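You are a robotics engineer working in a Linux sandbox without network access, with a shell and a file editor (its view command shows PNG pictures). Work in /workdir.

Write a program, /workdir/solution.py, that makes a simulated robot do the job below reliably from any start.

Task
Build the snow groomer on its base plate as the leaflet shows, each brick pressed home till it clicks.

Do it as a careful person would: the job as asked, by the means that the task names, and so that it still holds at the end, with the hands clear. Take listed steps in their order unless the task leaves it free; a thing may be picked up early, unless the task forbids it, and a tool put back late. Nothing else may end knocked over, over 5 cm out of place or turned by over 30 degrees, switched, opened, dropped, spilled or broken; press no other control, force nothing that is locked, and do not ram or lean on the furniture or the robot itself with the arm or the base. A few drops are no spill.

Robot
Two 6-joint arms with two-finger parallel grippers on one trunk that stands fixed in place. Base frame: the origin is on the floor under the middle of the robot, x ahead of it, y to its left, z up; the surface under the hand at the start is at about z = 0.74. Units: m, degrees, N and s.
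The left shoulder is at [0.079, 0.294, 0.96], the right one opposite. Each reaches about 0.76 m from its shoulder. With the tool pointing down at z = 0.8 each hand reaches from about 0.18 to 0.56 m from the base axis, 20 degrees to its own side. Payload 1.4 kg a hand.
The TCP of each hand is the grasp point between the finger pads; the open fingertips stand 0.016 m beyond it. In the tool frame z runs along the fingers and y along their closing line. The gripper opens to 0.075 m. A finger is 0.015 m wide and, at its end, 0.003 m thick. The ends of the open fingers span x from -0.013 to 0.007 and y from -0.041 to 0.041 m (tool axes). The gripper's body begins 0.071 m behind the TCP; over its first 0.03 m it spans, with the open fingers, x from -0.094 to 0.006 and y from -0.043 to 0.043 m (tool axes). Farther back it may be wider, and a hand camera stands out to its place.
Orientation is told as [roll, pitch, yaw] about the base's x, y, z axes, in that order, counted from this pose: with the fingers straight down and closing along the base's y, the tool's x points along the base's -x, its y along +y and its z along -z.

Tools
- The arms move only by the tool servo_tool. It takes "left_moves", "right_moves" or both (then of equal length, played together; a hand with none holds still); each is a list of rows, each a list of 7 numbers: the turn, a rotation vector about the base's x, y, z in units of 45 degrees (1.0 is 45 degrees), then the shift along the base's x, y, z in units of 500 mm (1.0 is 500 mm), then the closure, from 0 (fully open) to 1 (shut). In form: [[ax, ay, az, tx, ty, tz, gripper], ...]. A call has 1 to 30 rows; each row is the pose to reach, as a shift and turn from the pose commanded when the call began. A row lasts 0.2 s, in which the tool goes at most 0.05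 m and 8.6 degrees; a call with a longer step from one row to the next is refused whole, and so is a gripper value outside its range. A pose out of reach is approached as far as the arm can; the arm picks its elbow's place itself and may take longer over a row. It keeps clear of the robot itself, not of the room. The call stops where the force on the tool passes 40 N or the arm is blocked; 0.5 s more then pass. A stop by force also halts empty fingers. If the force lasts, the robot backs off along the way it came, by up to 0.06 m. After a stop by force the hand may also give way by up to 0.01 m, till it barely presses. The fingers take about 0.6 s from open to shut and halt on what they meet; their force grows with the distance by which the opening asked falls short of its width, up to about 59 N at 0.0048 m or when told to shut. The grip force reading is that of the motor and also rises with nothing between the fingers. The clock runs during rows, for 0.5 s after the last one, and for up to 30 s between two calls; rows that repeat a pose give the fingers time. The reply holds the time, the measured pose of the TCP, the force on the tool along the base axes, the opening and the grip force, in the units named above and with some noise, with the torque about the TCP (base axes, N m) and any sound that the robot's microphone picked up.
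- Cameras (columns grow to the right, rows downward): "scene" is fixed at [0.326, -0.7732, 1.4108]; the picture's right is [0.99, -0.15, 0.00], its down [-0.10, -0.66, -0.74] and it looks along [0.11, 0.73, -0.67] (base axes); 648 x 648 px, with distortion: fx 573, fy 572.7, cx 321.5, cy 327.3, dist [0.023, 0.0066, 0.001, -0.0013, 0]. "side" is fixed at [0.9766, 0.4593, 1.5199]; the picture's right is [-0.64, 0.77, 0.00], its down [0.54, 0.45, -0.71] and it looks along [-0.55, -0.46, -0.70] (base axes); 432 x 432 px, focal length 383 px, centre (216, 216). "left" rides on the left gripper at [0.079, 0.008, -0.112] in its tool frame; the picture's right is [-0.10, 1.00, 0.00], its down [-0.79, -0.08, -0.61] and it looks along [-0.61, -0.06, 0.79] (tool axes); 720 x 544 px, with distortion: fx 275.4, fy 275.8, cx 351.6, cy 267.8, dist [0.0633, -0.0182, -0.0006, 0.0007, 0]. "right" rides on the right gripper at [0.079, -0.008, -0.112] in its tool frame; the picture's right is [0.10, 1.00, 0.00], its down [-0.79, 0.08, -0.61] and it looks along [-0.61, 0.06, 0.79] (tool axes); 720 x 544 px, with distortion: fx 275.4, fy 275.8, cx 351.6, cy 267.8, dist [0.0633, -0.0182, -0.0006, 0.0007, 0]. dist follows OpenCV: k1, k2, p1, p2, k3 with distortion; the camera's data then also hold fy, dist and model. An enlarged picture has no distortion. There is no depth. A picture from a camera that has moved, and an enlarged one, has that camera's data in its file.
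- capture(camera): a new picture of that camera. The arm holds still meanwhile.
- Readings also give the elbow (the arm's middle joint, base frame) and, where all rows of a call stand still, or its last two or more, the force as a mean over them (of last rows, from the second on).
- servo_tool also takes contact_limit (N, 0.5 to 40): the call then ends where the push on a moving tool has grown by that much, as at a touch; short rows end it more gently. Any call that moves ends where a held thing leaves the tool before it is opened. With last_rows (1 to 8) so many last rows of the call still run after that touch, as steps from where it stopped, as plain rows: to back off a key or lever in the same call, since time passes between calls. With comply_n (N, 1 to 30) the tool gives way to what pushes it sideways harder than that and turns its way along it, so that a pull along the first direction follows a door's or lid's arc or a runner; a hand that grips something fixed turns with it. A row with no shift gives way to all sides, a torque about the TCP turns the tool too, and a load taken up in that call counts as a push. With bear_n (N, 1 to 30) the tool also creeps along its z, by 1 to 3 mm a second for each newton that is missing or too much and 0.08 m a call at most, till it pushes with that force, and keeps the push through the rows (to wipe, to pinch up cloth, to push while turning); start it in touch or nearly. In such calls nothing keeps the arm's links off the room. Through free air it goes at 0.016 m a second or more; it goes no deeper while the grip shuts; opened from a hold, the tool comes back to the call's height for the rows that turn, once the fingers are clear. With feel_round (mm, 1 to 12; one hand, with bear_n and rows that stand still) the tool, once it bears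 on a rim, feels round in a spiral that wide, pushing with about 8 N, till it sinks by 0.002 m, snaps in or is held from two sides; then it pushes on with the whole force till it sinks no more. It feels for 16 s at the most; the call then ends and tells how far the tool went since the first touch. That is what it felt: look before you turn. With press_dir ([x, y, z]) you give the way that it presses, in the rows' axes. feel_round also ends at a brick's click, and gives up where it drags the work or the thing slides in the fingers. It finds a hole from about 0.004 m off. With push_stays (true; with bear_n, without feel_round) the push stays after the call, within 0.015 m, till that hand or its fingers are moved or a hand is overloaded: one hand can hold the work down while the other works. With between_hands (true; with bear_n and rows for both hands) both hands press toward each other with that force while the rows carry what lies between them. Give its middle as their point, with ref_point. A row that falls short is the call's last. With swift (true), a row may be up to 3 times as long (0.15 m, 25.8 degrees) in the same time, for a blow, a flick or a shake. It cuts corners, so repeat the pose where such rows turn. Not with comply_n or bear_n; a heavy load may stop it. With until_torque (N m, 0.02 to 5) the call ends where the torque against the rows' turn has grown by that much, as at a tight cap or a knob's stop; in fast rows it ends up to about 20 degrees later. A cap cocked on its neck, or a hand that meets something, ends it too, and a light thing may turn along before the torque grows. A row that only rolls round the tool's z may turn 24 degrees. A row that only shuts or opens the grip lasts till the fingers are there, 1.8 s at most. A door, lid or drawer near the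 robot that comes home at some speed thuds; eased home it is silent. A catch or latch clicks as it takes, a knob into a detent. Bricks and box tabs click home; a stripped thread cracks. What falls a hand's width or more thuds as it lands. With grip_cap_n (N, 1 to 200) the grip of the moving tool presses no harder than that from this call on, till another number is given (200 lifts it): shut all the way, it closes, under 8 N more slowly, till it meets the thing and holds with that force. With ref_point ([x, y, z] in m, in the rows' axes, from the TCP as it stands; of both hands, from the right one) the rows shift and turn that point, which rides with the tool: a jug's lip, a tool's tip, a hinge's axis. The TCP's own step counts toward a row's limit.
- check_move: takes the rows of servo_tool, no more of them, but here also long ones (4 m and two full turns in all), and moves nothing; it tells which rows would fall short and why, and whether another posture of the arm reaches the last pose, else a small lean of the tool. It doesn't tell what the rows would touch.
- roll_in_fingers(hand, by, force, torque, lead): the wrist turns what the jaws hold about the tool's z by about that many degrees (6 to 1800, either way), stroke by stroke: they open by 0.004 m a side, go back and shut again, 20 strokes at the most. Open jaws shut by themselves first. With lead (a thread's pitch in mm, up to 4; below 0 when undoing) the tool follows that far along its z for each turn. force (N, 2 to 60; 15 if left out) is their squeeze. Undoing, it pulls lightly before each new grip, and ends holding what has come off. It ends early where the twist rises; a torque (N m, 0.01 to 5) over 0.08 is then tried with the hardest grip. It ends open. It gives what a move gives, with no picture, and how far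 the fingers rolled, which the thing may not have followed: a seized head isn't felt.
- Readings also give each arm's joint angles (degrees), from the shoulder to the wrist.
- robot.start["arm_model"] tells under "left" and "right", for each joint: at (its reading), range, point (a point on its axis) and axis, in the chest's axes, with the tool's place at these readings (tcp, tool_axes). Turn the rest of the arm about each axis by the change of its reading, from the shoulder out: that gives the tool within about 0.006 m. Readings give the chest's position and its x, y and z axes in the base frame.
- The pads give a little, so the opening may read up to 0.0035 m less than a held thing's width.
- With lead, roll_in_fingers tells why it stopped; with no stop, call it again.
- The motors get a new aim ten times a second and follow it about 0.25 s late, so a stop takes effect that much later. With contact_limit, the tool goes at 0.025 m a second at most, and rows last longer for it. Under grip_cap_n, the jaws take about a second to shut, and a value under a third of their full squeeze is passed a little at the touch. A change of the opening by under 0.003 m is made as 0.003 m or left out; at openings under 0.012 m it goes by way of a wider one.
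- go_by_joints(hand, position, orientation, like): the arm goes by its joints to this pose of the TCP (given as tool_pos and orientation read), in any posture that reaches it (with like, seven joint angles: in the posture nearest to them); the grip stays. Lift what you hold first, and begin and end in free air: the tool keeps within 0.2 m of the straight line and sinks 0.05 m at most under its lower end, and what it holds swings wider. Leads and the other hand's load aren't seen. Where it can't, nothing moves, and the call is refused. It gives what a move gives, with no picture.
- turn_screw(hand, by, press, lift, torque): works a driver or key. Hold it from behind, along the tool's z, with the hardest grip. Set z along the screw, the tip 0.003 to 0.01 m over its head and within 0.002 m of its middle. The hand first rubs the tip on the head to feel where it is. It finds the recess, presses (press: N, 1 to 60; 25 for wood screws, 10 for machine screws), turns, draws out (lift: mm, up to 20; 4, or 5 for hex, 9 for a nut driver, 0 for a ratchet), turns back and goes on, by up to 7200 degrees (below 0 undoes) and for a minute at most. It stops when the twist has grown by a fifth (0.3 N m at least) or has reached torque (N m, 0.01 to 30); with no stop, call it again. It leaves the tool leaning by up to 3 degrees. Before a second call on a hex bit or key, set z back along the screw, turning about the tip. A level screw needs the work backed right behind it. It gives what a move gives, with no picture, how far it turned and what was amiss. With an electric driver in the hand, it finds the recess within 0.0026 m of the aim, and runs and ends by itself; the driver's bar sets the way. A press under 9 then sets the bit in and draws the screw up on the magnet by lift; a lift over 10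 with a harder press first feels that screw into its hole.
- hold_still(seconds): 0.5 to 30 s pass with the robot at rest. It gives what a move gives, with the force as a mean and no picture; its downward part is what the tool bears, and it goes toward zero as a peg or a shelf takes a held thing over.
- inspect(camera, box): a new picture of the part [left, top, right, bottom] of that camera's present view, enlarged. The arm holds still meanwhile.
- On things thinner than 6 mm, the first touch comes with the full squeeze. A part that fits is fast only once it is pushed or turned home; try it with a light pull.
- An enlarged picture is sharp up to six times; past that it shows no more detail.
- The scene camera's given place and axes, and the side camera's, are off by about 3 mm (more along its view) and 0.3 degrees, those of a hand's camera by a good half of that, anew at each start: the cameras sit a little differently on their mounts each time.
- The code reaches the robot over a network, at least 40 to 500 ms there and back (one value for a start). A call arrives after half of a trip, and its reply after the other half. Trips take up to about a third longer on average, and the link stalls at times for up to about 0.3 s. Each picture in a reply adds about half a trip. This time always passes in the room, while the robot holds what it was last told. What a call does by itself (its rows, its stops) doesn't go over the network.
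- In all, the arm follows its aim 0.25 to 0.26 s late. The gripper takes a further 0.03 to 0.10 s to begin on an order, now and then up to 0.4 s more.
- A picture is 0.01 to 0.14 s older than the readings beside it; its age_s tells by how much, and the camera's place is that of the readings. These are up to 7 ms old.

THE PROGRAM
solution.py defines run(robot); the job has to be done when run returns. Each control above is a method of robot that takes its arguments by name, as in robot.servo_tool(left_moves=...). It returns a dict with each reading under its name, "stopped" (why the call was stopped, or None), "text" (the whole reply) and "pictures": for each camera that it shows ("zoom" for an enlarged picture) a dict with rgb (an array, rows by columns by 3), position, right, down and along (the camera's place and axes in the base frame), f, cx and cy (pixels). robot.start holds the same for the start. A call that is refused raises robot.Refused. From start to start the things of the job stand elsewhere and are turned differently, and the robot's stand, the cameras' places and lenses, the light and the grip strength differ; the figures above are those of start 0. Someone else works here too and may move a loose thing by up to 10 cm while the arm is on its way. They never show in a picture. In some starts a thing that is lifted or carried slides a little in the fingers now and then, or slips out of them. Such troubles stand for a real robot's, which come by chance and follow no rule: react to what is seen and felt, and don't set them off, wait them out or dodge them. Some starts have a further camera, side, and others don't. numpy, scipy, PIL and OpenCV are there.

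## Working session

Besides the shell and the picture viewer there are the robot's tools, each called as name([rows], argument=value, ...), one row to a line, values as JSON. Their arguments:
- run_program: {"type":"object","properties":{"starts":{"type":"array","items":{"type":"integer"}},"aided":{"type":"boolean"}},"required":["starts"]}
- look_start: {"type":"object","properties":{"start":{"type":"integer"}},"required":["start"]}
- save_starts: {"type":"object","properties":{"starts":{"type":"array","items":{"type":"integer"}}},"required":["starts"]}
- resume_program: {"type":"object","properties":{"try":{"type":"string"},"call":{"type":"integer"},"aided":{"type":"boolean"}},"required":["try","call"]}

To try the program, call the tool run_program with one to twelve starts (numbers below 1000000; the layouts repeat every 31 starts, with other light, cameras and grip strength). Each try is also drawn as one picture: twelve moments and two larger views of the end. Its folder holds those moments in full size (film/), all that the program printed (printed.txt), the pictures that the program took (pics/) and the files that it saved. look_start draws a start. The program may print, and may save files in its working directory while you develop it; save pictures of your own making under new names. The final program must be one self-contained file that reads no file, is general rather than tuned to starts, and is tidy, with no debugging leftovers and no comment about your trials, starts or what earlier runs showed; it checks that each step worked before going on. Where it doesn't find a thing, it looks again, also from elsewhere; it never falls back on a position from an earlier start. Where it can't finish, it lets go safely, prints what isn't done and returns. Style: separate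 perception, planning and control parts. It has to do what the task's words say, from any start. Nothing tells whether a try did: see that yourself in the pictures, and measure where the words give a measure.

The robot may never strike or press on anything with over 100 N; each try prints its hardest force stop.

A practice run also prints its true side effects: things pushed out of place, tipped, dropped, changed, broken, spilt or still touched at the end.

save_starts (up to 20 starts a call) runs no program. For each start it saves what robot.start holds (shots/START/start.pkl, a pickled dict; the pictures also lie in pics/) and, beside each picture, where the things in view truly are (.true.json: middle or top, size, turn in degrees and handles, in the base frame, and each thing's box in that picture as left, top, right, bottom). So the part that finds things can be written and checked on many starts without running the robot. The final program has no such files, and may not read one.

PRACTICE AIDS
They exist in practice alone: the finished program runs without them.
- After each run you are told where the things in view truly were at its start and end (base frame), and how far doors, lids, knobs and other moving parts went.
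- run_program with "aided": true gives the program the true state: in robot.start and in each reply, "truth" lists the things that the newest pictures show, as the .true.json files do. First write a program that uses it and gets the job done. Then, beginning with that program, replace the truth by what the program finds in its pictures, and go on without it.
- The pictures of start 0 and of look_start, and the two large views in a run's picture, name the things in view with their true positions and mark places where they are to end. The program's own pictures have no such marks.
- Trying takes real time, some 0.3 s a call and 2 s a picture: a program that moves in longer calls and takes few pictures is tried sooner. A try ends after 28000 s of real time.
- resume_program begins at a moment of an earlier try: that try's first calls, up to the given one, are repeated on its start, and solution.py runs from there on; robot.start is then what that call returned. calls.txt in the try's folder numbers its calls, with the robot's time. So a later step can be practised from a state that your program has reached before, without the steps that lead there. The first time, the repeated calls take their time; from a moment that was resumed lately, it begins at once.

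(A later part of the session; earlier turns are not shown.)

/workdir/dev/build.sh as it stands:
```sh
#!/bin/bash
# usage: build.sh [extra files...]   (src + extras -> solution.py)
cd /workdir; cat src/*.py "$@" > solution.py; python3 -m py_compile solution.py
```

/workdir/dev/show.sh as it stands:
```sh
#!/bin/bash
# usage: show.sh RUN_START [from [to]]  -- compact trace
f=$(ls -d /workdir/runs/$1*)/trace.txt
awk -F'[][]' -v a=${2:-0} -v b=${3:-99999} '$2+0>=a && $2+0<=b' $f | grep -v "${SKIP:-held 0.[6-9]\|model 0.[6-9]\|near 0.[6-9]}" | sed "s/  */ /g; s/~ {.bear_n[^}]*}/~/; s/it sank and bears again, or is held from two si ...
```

resume_program(try="045_start196", call=374, aided=true)

```text
start 196: the program ran to its end; ended at 747 s after 45 calls; force stops 0; side effects: none; picture: runs/051_start196/film.png
truly, at the start (base frame, m): light blue base plate middle [0.505, 0.102, 0.745], turned 5.0 degrees; yellow two-by-four sloped brick middle [0.491, -0.354, 0.752], turned 55.0 degrees; grey two-by-four brick middle [0.532, 0.252, 0.752], turned 173.0 degrees; black two-by-two sloped brick middle [0.605, -0.366, 0.752], turned -71.0 degrees; black two-by-two sloped brick middle [0.602, -0.197, 0.752], turned -94.0 degrees; black two-by-four brick middle [0.424, -0.127, 0.752], turned -93.0 degrees; black two-by-four brick middle [0.496, -0.023, 0.752], turned -102.0 degrees; red two-by-six brick middle [0.687, 0.283, 0.752], turned 52.0 degrees; yellow one-by-two brick middle [0.367, -0.065, 0.752], turned -113.0 degrees; yellow one-by-two brick middle [0.495, 0.324, 0.752], turned -6.0 degrees; red two-by-six brick middle [0.491, -0.126, 0.752], turned -70.0 degrees; white two-by-four brick middle [0.374, -0.204, 0.752], turned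 -17.0 degrees; red two-by-four sloped brick middle [0.58, -0.271, 0.752], turned -84.0 degrees; red two-by-four building plate middle [0.411, -0.434, 0.745], turned -76.0 degrees; orange round brick middle [0.515, 0.391, 0.752], turned -63.0 degrees; grey round brick middle [0.481, 0.471, 0.752], turned 37.0 degrees
truly, at the end (base frame, m): light blue base plate middle [0.45, 0.143, 0.745], turned 2.0 degrees; yellow two-by-four sloped brick middle [0.37, 0.14, 0.758], turned -178.0 degrees; grey two-by-four brick middle [0.53, 0.146, 0.758], turned 92.0 degrees; black two-by-two sloped brick middle [0.417, 0.173, 0.758], turned -178.0 degrees; black two-by-two sloped brick middle [0.419, 0.11, 0.758], turned -178.0 degrees; black two-by-four brick middle [0.467, 0.111, 0.758], turned -178.0 degrees; black two-by-four brick middle [0.465, 0.175, 0.758], turned -178.0 degrees; red two-by-six brick middle [0.687, 0.283, 0.752], turned 52.0 degrees; yellow one-by-two brick middle [0.367, -0.065, 0.752], turned -113.0 degrees; yellow one-by-two brick middle [0.425, 0.174, 0.777], turned -88.0 degrees; red two-by-six brick middle [0.491, -0.126, 0.752], turned -70.0 degrees; white two-by-four brick middle [0.374, -0.204, 0.752], turned -17.0 degrees; red two-by-four sloped brick middle [0.58, -0.271, 0.752], turned -84.0 degrees; red two-by-four building plate middle [0.411, -0.434, 0.745], turned -76.0 degrees; orange round brick middle [0.515, 0.391, 0.752], turned -63.0 degrees; grey round brick middle [0.481, 0.471, 0.752], turned 37.0 degrees
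loosened; unclicked 2
[('yellow two-by-four', 0.758, 0), ('grey two-by-four b', 0.758, 0), ('black two-by-two s', 0.758, 1), ('black two-by-two s', 0.758, 0), ('black two-by-four ', 0.758, 0), ('black two-by-four ', 0.758, 0), ('yellow one-by-two ', 0.778, 3)]
after yellow 1x2 brick 6 clicks 9 pops 2 unclicked 0
[('yellow two-by-four', 0.758, 0), ('grey two-by-four b', 0.758, 0), ('black two-by-two s', 0.758, 0), ('black two-by-two s', 0.758, 0), ('black two-by-four ', 0.758, 0), ('black two-by-four ', 0.758, 0), ('yellow one-by-two ', 0.777, 0)]
loosened; unclicked 1
[('yellow two-by-four', 0.758, 0), ('grey two-by-four b', 0.758, 0), ('black two-by-two s', 0.758, 1), ('black two-by-two s', 0.758, 0), ('black two-by-four ', 0.758, 0), ('black two-by-four ', 0.758, 0), ('yellow one-by-two ', 0.777, 2)]
after yellow 1x2 brick 6 clicks 10 pops 3 unclicked 0
[('yellow two-by-four', 0.758, 0), ('grey two-by-four b', 0.758, 0), ('black two-by-two s', 0.758, 0), ('black two-by-two s', 0.758, 0), ('black two-by-four ', 0.758, 0), ('black two-by-four ', 0.758, 0), ('yellow one-by-two ', 0.777, 0)]
```

```bash
cd /workdir && dev/build.sh; W=150 dev/show.sh 051_start196 | head -100
```

```text
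[0] LOOSEN black 2x2 slope 0/32
[6] shut 31.0 -0.7 0.1 1.1 0.2 0.1 -0.2
[7] press 8 F 3.8 -3.0 11.3 T 0.29 0.18 0.0
[8] turned 1.5 3.8 -1.6 12.6 T 0.26 0.27 0.0
[9] ~ {} heard: pop, pop
[9] turned 3 3.6 -2.7 10.0 T 0.24 0.37 -0.05
[13] TAMP left [ 24. -32. 65.] 0/14t
[18] ~ {} heard: click, click
[19] ease F -3.0 0.4 6.3 T 0.09 -0.02 -0.04
[21] short 0
[22] LOOSEN black 2x2 slope 0/32
[28] shut 31.2 0.8 -0.0 -0.3 -0.1 -0.3 0.0
[29] press 8 F -1.4 0.8 10.0 T 0.01 -0.06 0.0
[30] ~ {} heard: pop
[30] turned 1.5 -3.5 1.4 7.2 T -0.14 -0.36 -0.06
[34] TAMP left [ 24. -32. 65.] 0/14t
[39] ~ {} heard: click
[42] ease F 2.9 -2.5 10.4 T 0.15 0.08 -0.02
[44] short 0
[45] END cpu 13 MB 232
```

```bash
cd /workdir; ls; wc -l src/*.py solution.py; cat dev/build.sh; grep -n "presume_click\|deaf\|given_up\|unclicked" src/*.py
```

```text
__pycache__
bak
data
dev
exp
pics
runs
shots
solution.py
src
start0
view
   184 src/a_geometry.py
   169 src/b_bricks.py
   260 src/c_vision.py
   386 src/d_survey.py
   138 src/e_calib.py
   213 src/f_plan.py
   556 src/g_grasps.py
   218 src/h_arm.py
   574 src/i_work.py
   271 src/j_job.py
  2969 solution.py
  5938 total
#!/bin/bash
# usage: build.sh [extra files...]   (src + extras -> solution.py)
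cd /workdir; cat src/*.py "$@" > solution.py; python3 -m py_compile solution.py
src/h_arm.py:21:        self.deaf = False               # whether an awaited click may have come during a picture, which tells no sound
src/h_arm.py:27:    def presume_click(self):
src/i_work.py:275:    def unclicked(self):
src/i_work.py:284:            if self.unclicked > 0 and gap(self.pose, target)[0] < 0.008 + 0.0003 * self.force[2]:
src/i_work.py:364:    def measure_unclicked(self):
src/i_work.py:367:        self.hand.link.deaf |= bool(error[2, 3] < 0.001)
src/i_work.py:504:        if not self.clicked and self.on_studs(self.measure_unclicked()):
src/i_work.py:506:            if not self.silent or self.measure_unclicked()[2, 3] < 0.0036:
src/j_job.py:17:        self.given_up = 0       # clicks that are missing in spite of pressing
src/j_job.py:168:        self.given_up = min(self.given_up, self.active.unclicked)
src/j_job.py:169:        allowed = self.given_up if self.world.to_build() else 0
src/j_job.py:170:        any_of_them = link.pops > self.pops_seen or allowed < self.given_up
src/j_job.py:172:            if self.active.unclicked <= allowed:
src/j_job.py:175:                if self.active.unclicked > allowed:
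src/j_job.py:177:            if self.active.unclicked > self.given_up and seat is built[-1]:
src/j_job.py:179:        if link.deaf and self.active.unclicked > self.given_up:
src/j_job.py:180:            link.presume_click()
src/j_job.py:181:        self.given_up, self.pops_seen, link.deaf = max(self.active.unclicked, 0), link.pops, False
src/j_job.py:261:        if self.active.unclicked > 0:
src/j_job.py:262:            print(f"not done: {self.active.unclicked} of the bricks on the plate didn't click")
```

```bash
cd /workdir; cat src/j_job.py; sed -n 1,70p src/h_arm.py
```

```text
# ======================================================================================
# The job
# ======================================================================================

class Job:
    PATIENCE = 16       # mishaps before it gives up

    def __init__(self, robot):
        link = Link(robot)
        self.world = World()
        self.hands = [Hand(link, name, self.world) for name in ("right", "left")]
        self.fixed = [Camera(link, name) for name in ("scene", "side") if name in robot.start["pictures"]]
        self.planner = Planner([hand.model for hand in self.hands], self.world)
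        self.active = self.hands[0]
        self.given_up = 0       # clicks that are missing in spite of pressing
        self.pops_seen = 0      # pops that have been seen to
        self.steps = collections.Counter()      # by the number of bricks that were built when they were taken

    def use(self, hand):
        """Gives the table to one hand, or to none."""
        for other in self.hands:
            if other is not hand:
                other.park()
        self.active = hand or self.active
        return hand

    def calibrate(self):
        """Each hand looks at the plate from several postures, which tells where it truly is for given readings."""
        world, sightings = self.world, []

        def sight(hand, pose, wides):
            hand.go(pose, 0.06)
            wides.append(hand.look())
            found = find_plate(hand, wides[-1], world)
            if found:
                plate, view = found
                sightings.append(Sighting(hand.model, view.q, view.read, inv(view.pose) @ plate))
                world.plate = calibrate(sightings)
                world.table = world.plate[2, 3]
            return found

        views = [camera.lens for camera in self.fixed]
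        for hand in self.hands:
            self.use(hand)
            wides, inward = [], -np.sign(hand.model.base[1])
            if not any(sight(hand, stance(hand.model, inward * azimuth, radius, 0.3, 25), wides)
                       for azimuth, radius in ((0, 0.22), (20, 0.3), (35, 0.36), (-15, 0.36))):
                raise Mishap(f"the {hand} finds no base plate")
            for pose in calibration_poses(hand.model, world.plate, 5):
                sight(hand, pose, wides)
            hand.model.tips = find_fingertips(wides, hand.model.mount, hand.opening)
            world.plate = calibrate(sightings)
            hand.model.leeway = np.array([0.03, 0.03, 0.01, 0.02, 0.02, 0.2])
            self.look_round(hand, stance(hand.model, 0, 0.22, 0.32, 22), own_side=True)
            views += map(hand.placed, wides)
        if scatter(sightings, world.plate) > 0.005:
            raise Mishap("the sightings of the base plate don't agree")
        return views

    def compare_shades(self, views):
        """Glare and shadows mislead in any one view, so black, grey and white are told apart over many."""
        for view in views:
            for brick, shade in shades_in(view, self.world.lookalikes(), self.world.table).items():
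                brick.shades.append(shade)
        self.world.name_by_shade()

    def look_round(self, camera, pose=None, own_side=False):
        """Brings the world up to date with what one camera sees."""
        world = self.world
        self.use(None if pose is None else camera)
        if pose is not None:
            camera.go(pose, 0.04)
        wide = camera.look()
        colours = Colours(wide, world.table)
        world.mat.add(wide, colours, world.table)
        if world.plate_lost:
            found = find_plate(camera, wide, world)
            if not found:
                return
            world.plate, world.plate_lost, self.planner.site = world.level(found[0]), False, None
        world.loose[:] = [brick for brick in world.loose if not is_gone(wide, colours, brick.shape, brick.pose)]
        finds = find_bricks(camera, wide, colours, world, lambda spot: not own_side or spot[1] * camera.model.base[1] > -0.005)
        world.add(finds)

    def take_stock(self):
        """Looks from one place after another till the plate and all bricks that are still needed are found."""
        hands = sorted(self.hands, key=lambda hand: hand is not self.active)
        places = [(hand, stance(hand.model, 0, 0.22, 0.32, 22)) for hand in hands] + [(camera, None) for camera in self.fixed]
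        places += [(hand, stance(hand.model, -np.sign(hand.model.base[1]) * azimuth, radius, height, tilt))
                   for radius, height, tilt in ((0.38, 0.24, 35), (0.24, 0.18, 5), (0.48, 0.16, 40))
                   for hand in hands for azimuth in (25, -5, -30)]
        for camera, pose in places:
            self.look_round(camera, pose)
            if not self.world.plate_lost and not self.world.missing():
                return

    def by_nearness(self, point):
        return sorted(self.hands, key=lambda hand: np.linalg.norm(point[:2] - hand.model.base))

    def face(self, hand, point):
        """Takes a hand to where it has a close view of that point."""
        x, y = point[:2] - hand.model.base
        radius = np.hypot(x, y)
        tilt = np.interp(radius, (0.42, 0.6), (0, 40))
        self.use(hand).set_opening(OPEN)
        hand.go(stance(hand.model, np.degrees(np.arctan2(y, x)), np.clip(radius - 0.05 - 0.00175 * tilt, 0.2, 0.58), 0.11, tilt))

    def seek_dropped(self):
        """Looks for a brick that got away near where it last was, if need be from the other side as well."""
        world = self.world
        brick = world.dropped.pop()
        point = brick.pose[:3, 3]
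        for hand in self.by_nearness(point):
            if np.linalg.norm(point[:2] - hand.model.base) > 0.8:
                break
            self.face(hand, point)
            for opening, reach in ((OPEN, 0.04), (OPEN, 0.1), (0, 0.06)):      # a finger may be hiding it
                hand.grip(opening)
                view = hand.look(point + box_points((-reach, -reach, -0.04), (reach, reach, 0)), 200)
                for find in find_strays(view, brick.shape, brick.pose, world):
                    world.place(brick, find.pose)
                    world.loose.append(brick)
                    return

    def hand_for(self, hold):
        return self.use(next(hand for hand in self.hands if hand.model is hold.arm))

    def carry_out(self, step):
        hand, grasp = self.hand_for(step.hold), step.hold.grasp
        if step.brick is None:
            hand.drag(grasp, step.goal)
        elif not grasp.width:
            hand.rake(step.brick, grasp, step.goal)
        elif step.seat:
            hand.pick(step.brick, grasp)
            Insertion(hand, step.seat, step.goal).run()
        else:
            if step.brick.toppled:
                self.planner.shun(step)     # should it fall back, another way is tried
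            hand.pick(step.brick, grasp)
            self.put(hand, step.goal)

    def put(self, hand, goal):
        try:
            hand.put(goal)
        except Mishap:
            if hand.load:
                self.planner.bad_spots = np.r_[self.planner.bad_spots, [goal[:3, 3]]]
            raise

    def set_aside(self, hand):
        load = hand.load
        grasp = replace(load.grasp, pose=inv(load.held), approach=inv(load.held))
        load.brick.pose = shifted(load.brick.pose, (hand.pose - load.brick.pose)[:3, 3] * [1, 1, 0])
        step = self.planner.set_aside(load.brick, Hold(0, hand.model, grasp))
        if not step:
            raise Mishap(f"there is no room for the {load.brick.shape}")
        self.put(self.use(hand), step.goal)

    def press_home(self):
        """Presses on the newest brick, and on the others if it may be one of them, till no click is missing.

        Clicks that it has given up on are left till the last brick is built."""
        built, link = self.world.built, self.active.link
        link.at_most_home(len(built))
        self.given_up = min(self.given_up, self.active.unclicked)
        allowed = self.given_up if self.world.to_build() else 0
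        any_of_them = link.pops > self.pops_seen or allowed < self.given_up
        for seat in built[::-1] if any_of_them else built[-1:]:
            if self.active.unclicked <= allowed:
                break
            for hold in self.planner.tamps(seat)[:5 if seat is built[-1] else 2]:
                if self.active.unclicked > allowed:
                    self.hand_for(hold).tamp(hold.grasp)
            if self.active.unclicked > self.given_up and seat is built[-1]:
                self.active.check_seat(seat)
        if link.deaf and self.active.unclicked > self.given_up:
            link.presume_click()
        self.given_up, self.pops_seen, link.deaf = max(self.active.unclicked, 0), link.pops, False

    def look_closer(self):
        """Makes sure of where the bricks for the next seat are; from afar they may seem out of reach."""
        for brick in [b for b in self.world.loose if b.shape is self.world.to_build()[0].shape]:
            hand = self.by_nearness(brick.pose[:3, 3])[0]
            self.face(hand, brick.pose[:3, 3])
            hand.locate_brick(brick, brick.pose, 0.02)

    def recover(self, doubt):
        """Frees the hands and makes sure of where things are."""
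        world = self.world
        if world.plate_lost:
            self.take_stock()
        for hand in self.hands:
            if hand.load:
                self.set_aside(hand)
        while world.dropped:
            self.seek_dropped()
        if doubt or any(seat.shape in world.missing() for seat in world.to_build()[:1]):
            self.take_stock()

    def plan(self):
        step = self.planner.next_step()
        if step is None:
            self.look_closer()
            step = self.planner.next_step()
        if step is None:
            self.world.loose[:] = [brick for brick in self.world.loose if not brick.astray]
        return step

    def build(self):
        world, doubt, mishaps, dead_ends = self.world, False, 0, 0
        world.disturbed = True
        while self.steps[len(world.built)] < self.PATIENCE + 8:
            self.steps[len(world.built)] += 1
            step = None
            try:
                self.recover(doubt)
                doubt = False
                self.press_home()
                if not world.to_build():
                    return
                step = self.plan()
                dead_ends = dead_ends + 1 if step is None else 0
                if step is None:
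                    raise Mishap("no way on is seen")
                self.carry_out(step)
            except Mishap as mishap:
                print(mishap)
                doubt, mishaps = not isinstance(mishap, Misjudged), mishaps + 1
                if step:
                    self.planner.shun(step)
                if mishaps > self.PATIENCE or dead_ends > 1:
                    return

    def prepare(self):
        for _ in range(3):
            try:
                views = self.calibrate()
                if self.world.missing():
                    self.take_stock()
                self.compare_shades(views)
                return True
            except Mishap as mishap:
                print(mishap)
        return False

    def finish(self):
        """Frees the hands, takes them away and tells what isn't done."""
        for hand in self.hands:
            try:
                if hand.load:
                    hand.lower(raised(hand.pose, self.world.table - (hand.pose @ hand.load.held)[2, 3]), 0)
                    hand.put_down()
                hand.park()
            except Mishap as mishap:
                print(mishap)
        for seat in self.world.to_build():
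            print(f"not done: the {seat.shape} of step {seat.step}")
        if self.active.unclicked > 0:
            print(f"not done: {self.active.unclicked} of the bricks on the plate didn't click")

    def run(self):
        if self.prepare():
            self.build()
        self.finish()


def run(robot):
    Job(robot).run()


# ======================================================================================
# Control: moving and looking with one arm
# ======================================================================================

class Mishap(Exception):
    """A step went wrong; what the world no longer knows has been struck from it."""


class Misjudged(Mishap):
    """A closer look has shown that the step can't be taken as planned."""


class Link:
    """Passes calls to the robot and keeps its newest readings."""

    def __init__(self, robot):
        self.robot, self.readings = robot, dict(robot.start)
        self.clicks = self.pops = 0     # a brick clicks as it goes home and pops if it comes loose again
        self.deaf = False               # whether an awaited click may have come during a picture, which tells no sound

    @property
    def bricks_home(self):
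        return self.clicks - self.pops

    def presume_click(self):
        """Counts the click that a picture may have hidden, once all else shows that it must have come."""
        print("a click wasn't heard; it may have come during a picture, and pressing again has brought no other")
        self.clicks += 1

    def at_most_home(self, count):
        """A click too many follows a pop that went unheard."""
        self.clicks -= max(self.bricks_home - count, 0)

    def call(self, name, **arguments):
        try:
            reply = getattr(self.robot, name)(**arguments)
        except self.robot.Refused as refusal:
            raise Mishap(f"the robot refused a call: {refusal}") from None
        self.readings.update(reply)
        heard = str(reply.get("heard", ""))
        self.clicks += heard.count("click")
        self.pops += heard.count("pop")
        return reply


def cut_short(reply):
    return bool(reply["stopped"]) or "out of reach" in reply["text"]


def zoom_box(view, points, least, most_zoom=5.5):
    """A box of the view's proportions round these points, no smaller than `least` pixels across."""
    pixels = view.project(points).clip(0, view.size)
    low, high = pixels.min(0), pixels.max(0)
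    share = np.clip(max(((high - low) / view.size).max(), least / view.size[0]), 1 / most_zoom, 1)
    half = view.size * share / 2
    middle = np.clip((low + high) / 2, half, view.size - half)
    return [int(round(edge)) for edge in np.r_[middle - half, middle + half]]


class Camera:
    def __init__(self, link, name):
        self.link, self.name = link, name
        self.lens = View(link.readings["pictures"][name])

    def look(self, points=None, least=0):
        """A new picture, enlarged round the points if any are given."""
        if points is None:
            return View(self.link.call("capture", camera=self.name)["pictures"][self.name])
```

```bash
cd /workdir; sed -n 230,574p src/i_work.py
```

```text
        self.checked(self.bear(4, 7))
        falls = load.brick.toppled      # and has to be looked for once it has come to rest
        self.world.place(load.brick, self.pose @ load.held)
        (self.world.dropped if falls else self.world.loose).append(load.brick)
        self.let_go(load.grasp.opening)

    def put(self, goal):
        self.go(raised(goal, 0.03) @ inv(self.load.held))
        self.measure_load()
        if self.lower(goal @ inv(self.load.held), 0.01):
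            self.rise(0.03)
            raise Mishap(f"something is in the way of the {self.load.brick.shape}")
        self.put_down()

    # ---- the plate

    def locate_plate(self, guesses, span, view=None, others=()):
        world = self.world
        view = view or self.look(apply(guesses[0], BASE_PLATE.corners * 1.2), 300)
        pose, score = fit_model(view, world.model(), guesses, [*others, *world.bricks()], span)
        world.plate_lost = score < (0.5 if span > 0.004 else 0.35)
        if world.plate_lost:
            raise Mishap("the base plate isn't where it was")
        world.plate = world.level(pose)
        return pose

    def track_plate(self, pose, span):
        return self.locate_plate([pose], 0.6 * span)

    def drag(self, grasp, goal):
        """Slides the plate over the mat by two rows of its studs."""
        world = self.world
        held = self.take(world.plate, grasp, self.track_plate)
        slack = raised(inv(world.plate) @ self.pose @ held, -0.001)
        reply = self.steer(*(plate_path(world.plate, goal, 9)[1:] @ slack @ inv(held)), row_shift=0.012)
        world.plate = world.level(self.pose @ held)
        self.ease(self.pose[:3, 3])
        self.let_go(grasp.opening)
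        self.locate_plate([world.plate], 0.008)
        if reply["stopped"]:
            raise Mishap("the base plate didn't slide all the way")

    # ---- the model

    @property
    def unclicked(self):
        return len(self.world.built) - self.link.bricks_home

    def tamp(self, poke):
        """Presses on the model's studs with the fingertips, harder and harder, till no click is missing."""
        target = self.aim(self.world.plate, poke, self.track_plate) @ poke.pose
        self.move(raised(target, -0.004), row_shift=0.005)
        spot = fingertip(self.pose)
        for force in FIRM + HARD + HARDEST:
            if self.unclicked > 0 and gap(self.pose, target)[0] < 0.008 + 0.0003 * self.force[2]:
                self.press(force, spot)
        self.ease(spot)
        self.rise(0.04)

    def check_seat(self, seat):
        """Looks at the model. A brick that hasn't clicked and plainly isn't in its seat counts as loose again."""
        world = self.world
        self.grip(OPEN)
        view = self.look(apply(world.plate, BASE_PLATE.corners * 1.2), 300)
        plate = self.locate_plate([world.plate], 0.009, view)
        others = [(shape, plate @ pose) for shape, pose in world.model(seat)] + world.bricks()
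        pose = elsewhere(view, seat.shape, plate @ seat.pose, others)
        if pose is not None:
            world.built.remove(seat)
            world.dropped.append(Brick(seat.shape, pose))
            raise Mishap(f"the {seat.shape} isn't in its seat")


class Insertion:
    """Brings the brick in a hand over its place, lines it up by sight and presses it onto the studs."""

    HOVER = STUD_HEIGHT + 0.003
    NEAR, WIDE = 0.003, 0.009       # how far from where it is thought to be the plate is looked for
    TOUCH = 2.0                     # N; under a harder push the brick drags the plate instead of sliding on it
    PAST = 0.0009                   # how far past its place a stroke takes the brick
    AIMS = np.array([0, 0, 0, 6, -6, 0, 10, -10, 0]) / 10000      # how far beside its place, rub by rub
    LANDINGS, LOOKS = 2, 8

    def __init__(self, hand, seat, place):
        self.hand, self.world, self.seat, self.place = hand, hand.world, seat, place
        self.load, self.plate = hand.load, hand.world.plate
        self.rest = self.plate @ place      # the place as it showed while nothing touched the model
        self.touching, self.home_before, self.clicks_before = False, hand.link.bricks_home, hand.link.clicks
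        self.side = 1                       # whether the brick is being rubbed out or in

    @property
    def clicked(self):
        return self.hand.link.bricks_home > self.home_before

    @property
    def silent(self):
        """Whether no click has come at all; one may have, and another brick have popped."""
        return self.hand.link.clicks == self.clicks_before

    @property
    def brick(self):
        return self.hand.pose @ self.load.held

    @property
    def target(self):
        """The place as it is with the plate flat on the mat, though the brick may be rocking or lifting that."""
        return slid(self.rest, self.plate @ self.place)

    def tool_for(self, shift):
        """The tool's pose with the brick shifted so from its place, in the plate's axes."""
        return self.plate @ shifted(self.place, shift) @ inv(self.load.held)

    def measure(self, span=NEAR):
        """Looks at brick and plate in one picture; returns the brick's pose from its place."""
        reach, rim = (0.045, BASE_PLATE.half) if span == self.NEAR else (0.2, BASE_PLATE.half + 0.02)
        around = (self.place[:2, 3] + box_points((-reach, -reach), (reach, reach))).clip(-rim, rim)
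        view = self.hand.look_at_load(apply(self.plate, np.c_[around, [THIN] * len(around)]))
        if not self.load.seen:
            raise Mishap(f"the {self.seat.shape} doesn't show in the {self.hand} as it should")
        brick, guesses = view.tool @ self.load.held, [self.plate]
        if self.touching:       # the arm bends under a push, and the plate may have gone along with the brick
            bent = (inv(self.plate @ self.place) @ brick)[2, 3] - STUD_HEIGHT
            guesses += [raised(self.plate, bent)] * bool(abs(bent) > 0.0015) + [raised(brick, -0.002) @ inv(self.place)]
        self.plate = self.hand.locate_plate(guesses, span, view, [(self.seat.shape, brick)])
        if not self.touching:
            self.rest = self.plate @ self.place
        return inv(self.plate @ self.place) @ brick

    def measure_in_touch(self):
        try:
            return self.measure()
        except Mishap:
            return self.measure(self.WIDE)

    def measure_unclicked(self):
        """Looks at a brick that has been pushed without a click."""
        error = self.measure_in_touch()
        self.hand.link.deaf |= bool(error[2, 3] < 0.001)
        return error

    def offset(self, error):
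        """How far sideways this pose takes the brick's worst socket from its stud."""
        sockets = self.seat.shape.studs * [1, 1, 0]
        return np.linalg.norm((apply(error, sockets) - sockets)[:, :2], axis=1).max()

    def seems_caught(self, error):
        """Whether the studs' rims seem to have found the sockets, which lets the brick sink a little."""
        return error[2, 3] < 0.0038 and self.offset(error) < 0.001 or error[2, 3] < 0.0044 and self.offset(error) < 0.00045

    def on_studs(self, error):
        return error[2, 3] < 0.0025 and self.offset(error) < 0.001 or error[2, 3] < 0.0034 and self.offset(error) < 0.0006

    def finger_room(self, opening):
        return spare_room(built_before(self.seat), self.place @ inv(self.load.held), self.load.grasp, opening).min()

    def way_in(self):
        """The shift at which the brick is over its neighbours and clear of their walls."""
        blocks, foot = built_before(self.seat), apply(raised(self.place, self.HOVER), footing(self.seat.shape))
        asides = sorted(box_points((-0.003, -0.003), (0.003, 0.003), 0.0029), key=np.linalg.norm)
        aside = max(asides, key=lambda a: min(blocks.room(foot + np.r_[a, 0]).min().round(4), 0.0028))
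        return np.r_[aside, self.HOVER + max(blocks.lift(foot, 0.012), 0)]

    def approach(self):
        hand, shift = self.hand, self.way_in()
        hand.go(self.tool_for(shift + UP * 0.013))
        self.measure(self.WIDE)
        if self.finger_room(self.load.grasp.release) < -0.0015:
            raise Mishap(f"the {self.seat.shape} sits in the fingers so that they would meet the model")
        for _ in range(3):
            if shift[2] > self.HOVER + 0.004:
                hand.checked(hand.move(self.tool_for(shift + UP * 0.004), row_shift=0.006))
                self.measure()
            if not hand.lower(self.tool_for(np.r_[shift[:2], self.HOVER]), 0.0045):
                return
            hand.rise(0.014)
            self.measure(self.WIDE)
        hand.rise(0.03)
        raise Mishap(f"the {self.seat.shape} touches something on its way in")

    @property
    def axes(self):
        """The ways out from the arm's base, across the arm, and up."""
        out = unit(np.r_[self.brick[:2, 3] - self.hand.model.base, 0])
        return np.array([out, np.cross(UP, out), UP])

    def amiss(self):
        """How far the brick is from its place, along the axes."""
        return self.axes @ (self.brick - self.plate @ self.place)[:3, 3]

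    def lead(self):
        """How far the command is ahead of the brick, along the axes."""
        return self.axes @ (self.hand.aimed @ self.load.held - self.brick)[:3, 3]

    def askew(self):
        """The turn that the brick needs, as far as that is worth stirring the wrist."""
        needed = displacement(self.brick, self.target)[3:]
        tilted = np.linalg.norm(needed[:2]) > np.radians(2.0 if self.touching else 1.0)
        return needed * [0.85 * tilted, 0.85 * tilted, self.offset(upright(0, 0, 0, needed[2])) > 0.0003]

    def nudge(self, shift, by=(0, 0, 0), row_shift=0.004):
        """Shifts the command along the axes and turns it about the brick."""
        hand, held = self.hand, self.load.held
        goal = displaced(hand.aimed @ held, np.r_[shift @ self.axes, by])
        hand.checked(hand.steer(goal @ inv(held), row_shift=row_shift))

    def line_up(self):
        """Lines the brick up just over its studs."""
        for look in range(1, self.LOOKS + 1):
            self.measure()
            if self.hand.model.margin(self.tool_for(0)) < 0:
                raise Misjudged(f"the {self.hand} doesn't reach the place of the {self.seat.shape}")
            (out, across, height), by = self.amiss(), self.askew()
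            if look == self.LOOKS or abs(across) < 0.0006 and abs(out) < 0.002 and not by.any():
                return
            self.nudge([-0.6 * out, step_against(across), 0.5 * (self.HOVER - height)], by)

    def touch_down(self):
        out, _, height = self.amiss()
        self.touching = True
        self.nudge([-0.5 * out, 0, STUD_HEIGHT - height - 0.0018], row_shift=0.0015)

    def gauge(self):
        """Sight tells the distance of the smallest brick poorly, so it is stood on its stud, a little to one side."""
        hand, load, place = self.hand, self.load, self.place
        blocks, tool = built_before(self.seat), place @ inv(load.held)
        foot = apply(raised(place, STUD_HEIGHT), footing(self.seat.shape))
        points = np.r_[foot, apply(raised(tool, STUD_HEIGHT), hand_points(load.grasp.width, load.grasp.width))]
        asides = [0.003 * way for way in outward(np.arange(12) * np.pi / 6) if abs(way @ tool[:3, 1]) > 0.6]
        self.place = shifted(place, max(asides, key=lambda aside: blocks.room(points + aside + 0.003 * UP).min()))
        self.line_up()
        self.touching, free = True, max(hand.force[2], 0)
        for _ in range(8):
            self.nudge([0, 0, -0.0015], row_shift=0.0015)
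            if hand.force[2] > free + 4:
                break
        high = self.measure()[2, 3] - STUD_HEIGHT
        sight = unit((load.held - hand.model.true_mount)[:3, 3])
        if abs(high) < 0.004:
            load.amends = load.amends - sight * high / (hand.pose[:3, :3] @ sight)[2]
        self.place, self.touching = place, False
        hand.rise(0.005)

    def rub(self, aim):
        """Rubs the brick in and out over its place with a light touch, `aim` beside it; ends early if it sinks."""
        aside, by = step_against(self.amiss()[1] - aim), self.askew()
        for _ in range(3):
            out, _, height = self.amiss()
            if self.side * out > self.PAST or self.side * self.lead()[0] > 0.006:
                self.side = -self.side
            lacking = self.TOUCH - self.hand.force[2]
            down = 0.0004 * lacking + max(height - STUD_HEIGHT - 0.0003, 0) * (lacking > 0)
            stroke = self.side * (self.PAST + 0.0012) - out
            self.nudge(np.clip([stroke, aside, -down], [-0.004, -0.003, -0.0015], [0.004, 0.003, 0.001]), by, 0.0012)
            aside, by = 0, (0, 0, 0)
            if self.amiss()[2] < min(height - 0.0004, 0.0037):
                return

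    def push(self, forces):
        for force in forces:
            if not self.clicked:
                self.hand.checked(self.hand.press(force, self.brick[:3, 3]))

    def rock(self):
        """Pushes on each side of the brick in turn, which takes down an edge that still stands up."""
        reach = np.r_[np.minimum(0.65 * self.seat.shape.half, PITCH), 0]
        for side in ([0, 0, 0], [1, 0, 0], [-1, 0, 0], [0, 1, 0], [0, -1, 0]):
            if self.silent:
                self.hand.checked(self.hand.shift_push(HARD[0] - 2, apply(self.brick, side * reach)))

    def press_in(self):
        """Presses the brick down where it is; tells whether it went onto its studs."""
        if abs(self.lead()[0]) > 0.0015:
            self.nudge([-0.8 * self.lead()[0], 0, 0])
        self.push(FIRM + HARD + FIRM[:1])       # a click often comes late, as the push changes
        if not self.clicked and self.on_studs(self.measure_unclicked()):
            self.rock()
            if not self.silent or self.measure_unclicked()[2, 3] < 0.0036:
                return True
        if not self.clicked:
            self.hand.ease(self.brick[:3, 3])
            self.measure_in_touch()
        return self.clicked     # it may slip onto its studs as the push fades

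    def seek(self):
        """Sets the brick down and rubs till it catches, then presses it in; tells whether that worked."""
        self.touch_down()
        near = 0        # for how many looks running the brick has stayed near its place
        for aim in (None, *self.AIMS):
            if aim is not None:
                self.rub(aim)
            error = self.measure_in_touch()
            near = near + 1 if aim is not None and self.offset(error) < 0.001 else 0
            if self.seems_caught(error) or near > 1:
                if self.press_in():
                    return True
                near = 0
        return False

    def comes_off(self):
        """Lifts the brick a little; tells whether it came off the model. If not, it has lifted that too."""
        self.hand.rise(0.007)
        self.measure(self.WIDE)
        error = self.measure()
        self.touching = error[2, 3] < 0.0038 and self.offset(error) < 0.002
        return not self.touching

    def press_back(self, forces):
        """Presses down a brick that may be holding the model up."""
        self.nudge(self.axes @ (raised(self.target, 0.002) - self.brick)[:3, 3] - self.lead(), row_shift=0.003)
        self.push(forces)

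    def engage(self):
        """Gets the brick's sockets onto the studs and pushes it down; tells whether that worked."""
        for _ in range(self.LANDINGS):
            if len(self.seat.shape.studs) == 1:
                self.gauge()
            self.line_up()
            if self.seek():
                return True
            if not self.comes_off():
                self.press_back(FIRM + HARD)
                return True
        return False

    def run(self):
        hand, grasp = self.hand, self.load.grasp
        self.approach()
        try:
            engaged, sure = self.engage(), True
        except Mishap:
            if not (hand.load and self.touching):
                raise
            engaged, sure = True, False     # it may hold on the studs, and lifting it would lift the plate
            self.press_back(FIRM)
        if not engaged:
            hand.rise(0.04)
            raise Mishap(f"the {self.seat.shape} doesn't go onto its studs")
        self.world.plate = self.world.level(self.brick @ inv(self.place))
        self.world.built.append(self.seat)
        hand.hold(None)
        hand.let_go_pushing(grasp.opening if self.finger_room(grasp.opening) > 0 else grasp.release, self.brick[:3, 3])
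        if sure or self.clicked:
            hand.locate_plate([self.world.plate], 0.009)
        else:
            hand.check_seat(self.seat)
```

```bash
cd /workdir; dev/build.sh; python3 dev/unused.py; grep -n "open(\|pickle\|import " solution.py | head -20; grep -n -i "trial\|start [0-9]\|run [0-9]\|debug\|TODO" solution.py | head; md5sum solution.py; mkdir -p bak/052; cp src/*.py solution.py bak/052/; sed -n 1,40p solution.py
```

```text
undefined set()
lines 2970 over 120: 35 over 130: 3 max 135
2:import collections
3:import functools
4:import itertools
5:from dataclasses import dataclass, field, replace
7:import cv2
8:import numpy as np
9:from scipy.optimize import least_squares, linear_sum_assignment
10:from scipy.spatial import ConvexHull
11:from scipy.spatial.transform import Rotation
541df591ecb4905be609cc3458f89487  solution.py
"""Builds the snow groomer of the leaflet on its base plate."""
import collections
import functools
import itertools
from dataclasses import dataclass, field, replace

import cv2
import numpy as np
from scipy.optimize import least_squares, linear_sum_assignment
from scipy.spatial import ConvexHull
from scipy.spatial.transform import Rotation

# ======================================================================================
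# Geometry
# ======================================================================================

UP = np.array([0.0, 0.0, 1.0])
NO_POINTS = np.zeros((0, 3))
TOOL_DOWN = np.diag([-1.0, 1.0, -1.0])


def unit(v):
    return v / np.maximum(np.linalg.norm(v, axis=-1, keepdims=True), 1e-12)


def outward(azimuth):
    return np.stack([np.cos(azimuth), np.sin(azimuth), 0 * azimuth], -1)


def wrap(angle, period=2 * np.pi):
    return (angle + period / 2) % period - period / 2


def frame(position=(0, 0, 0), rotation=None):
    pose = np.eye(4)
    pose[:3, 3] = position
    if rotation is not None:
        pose[:3, :3] = rotation
    return pose
```

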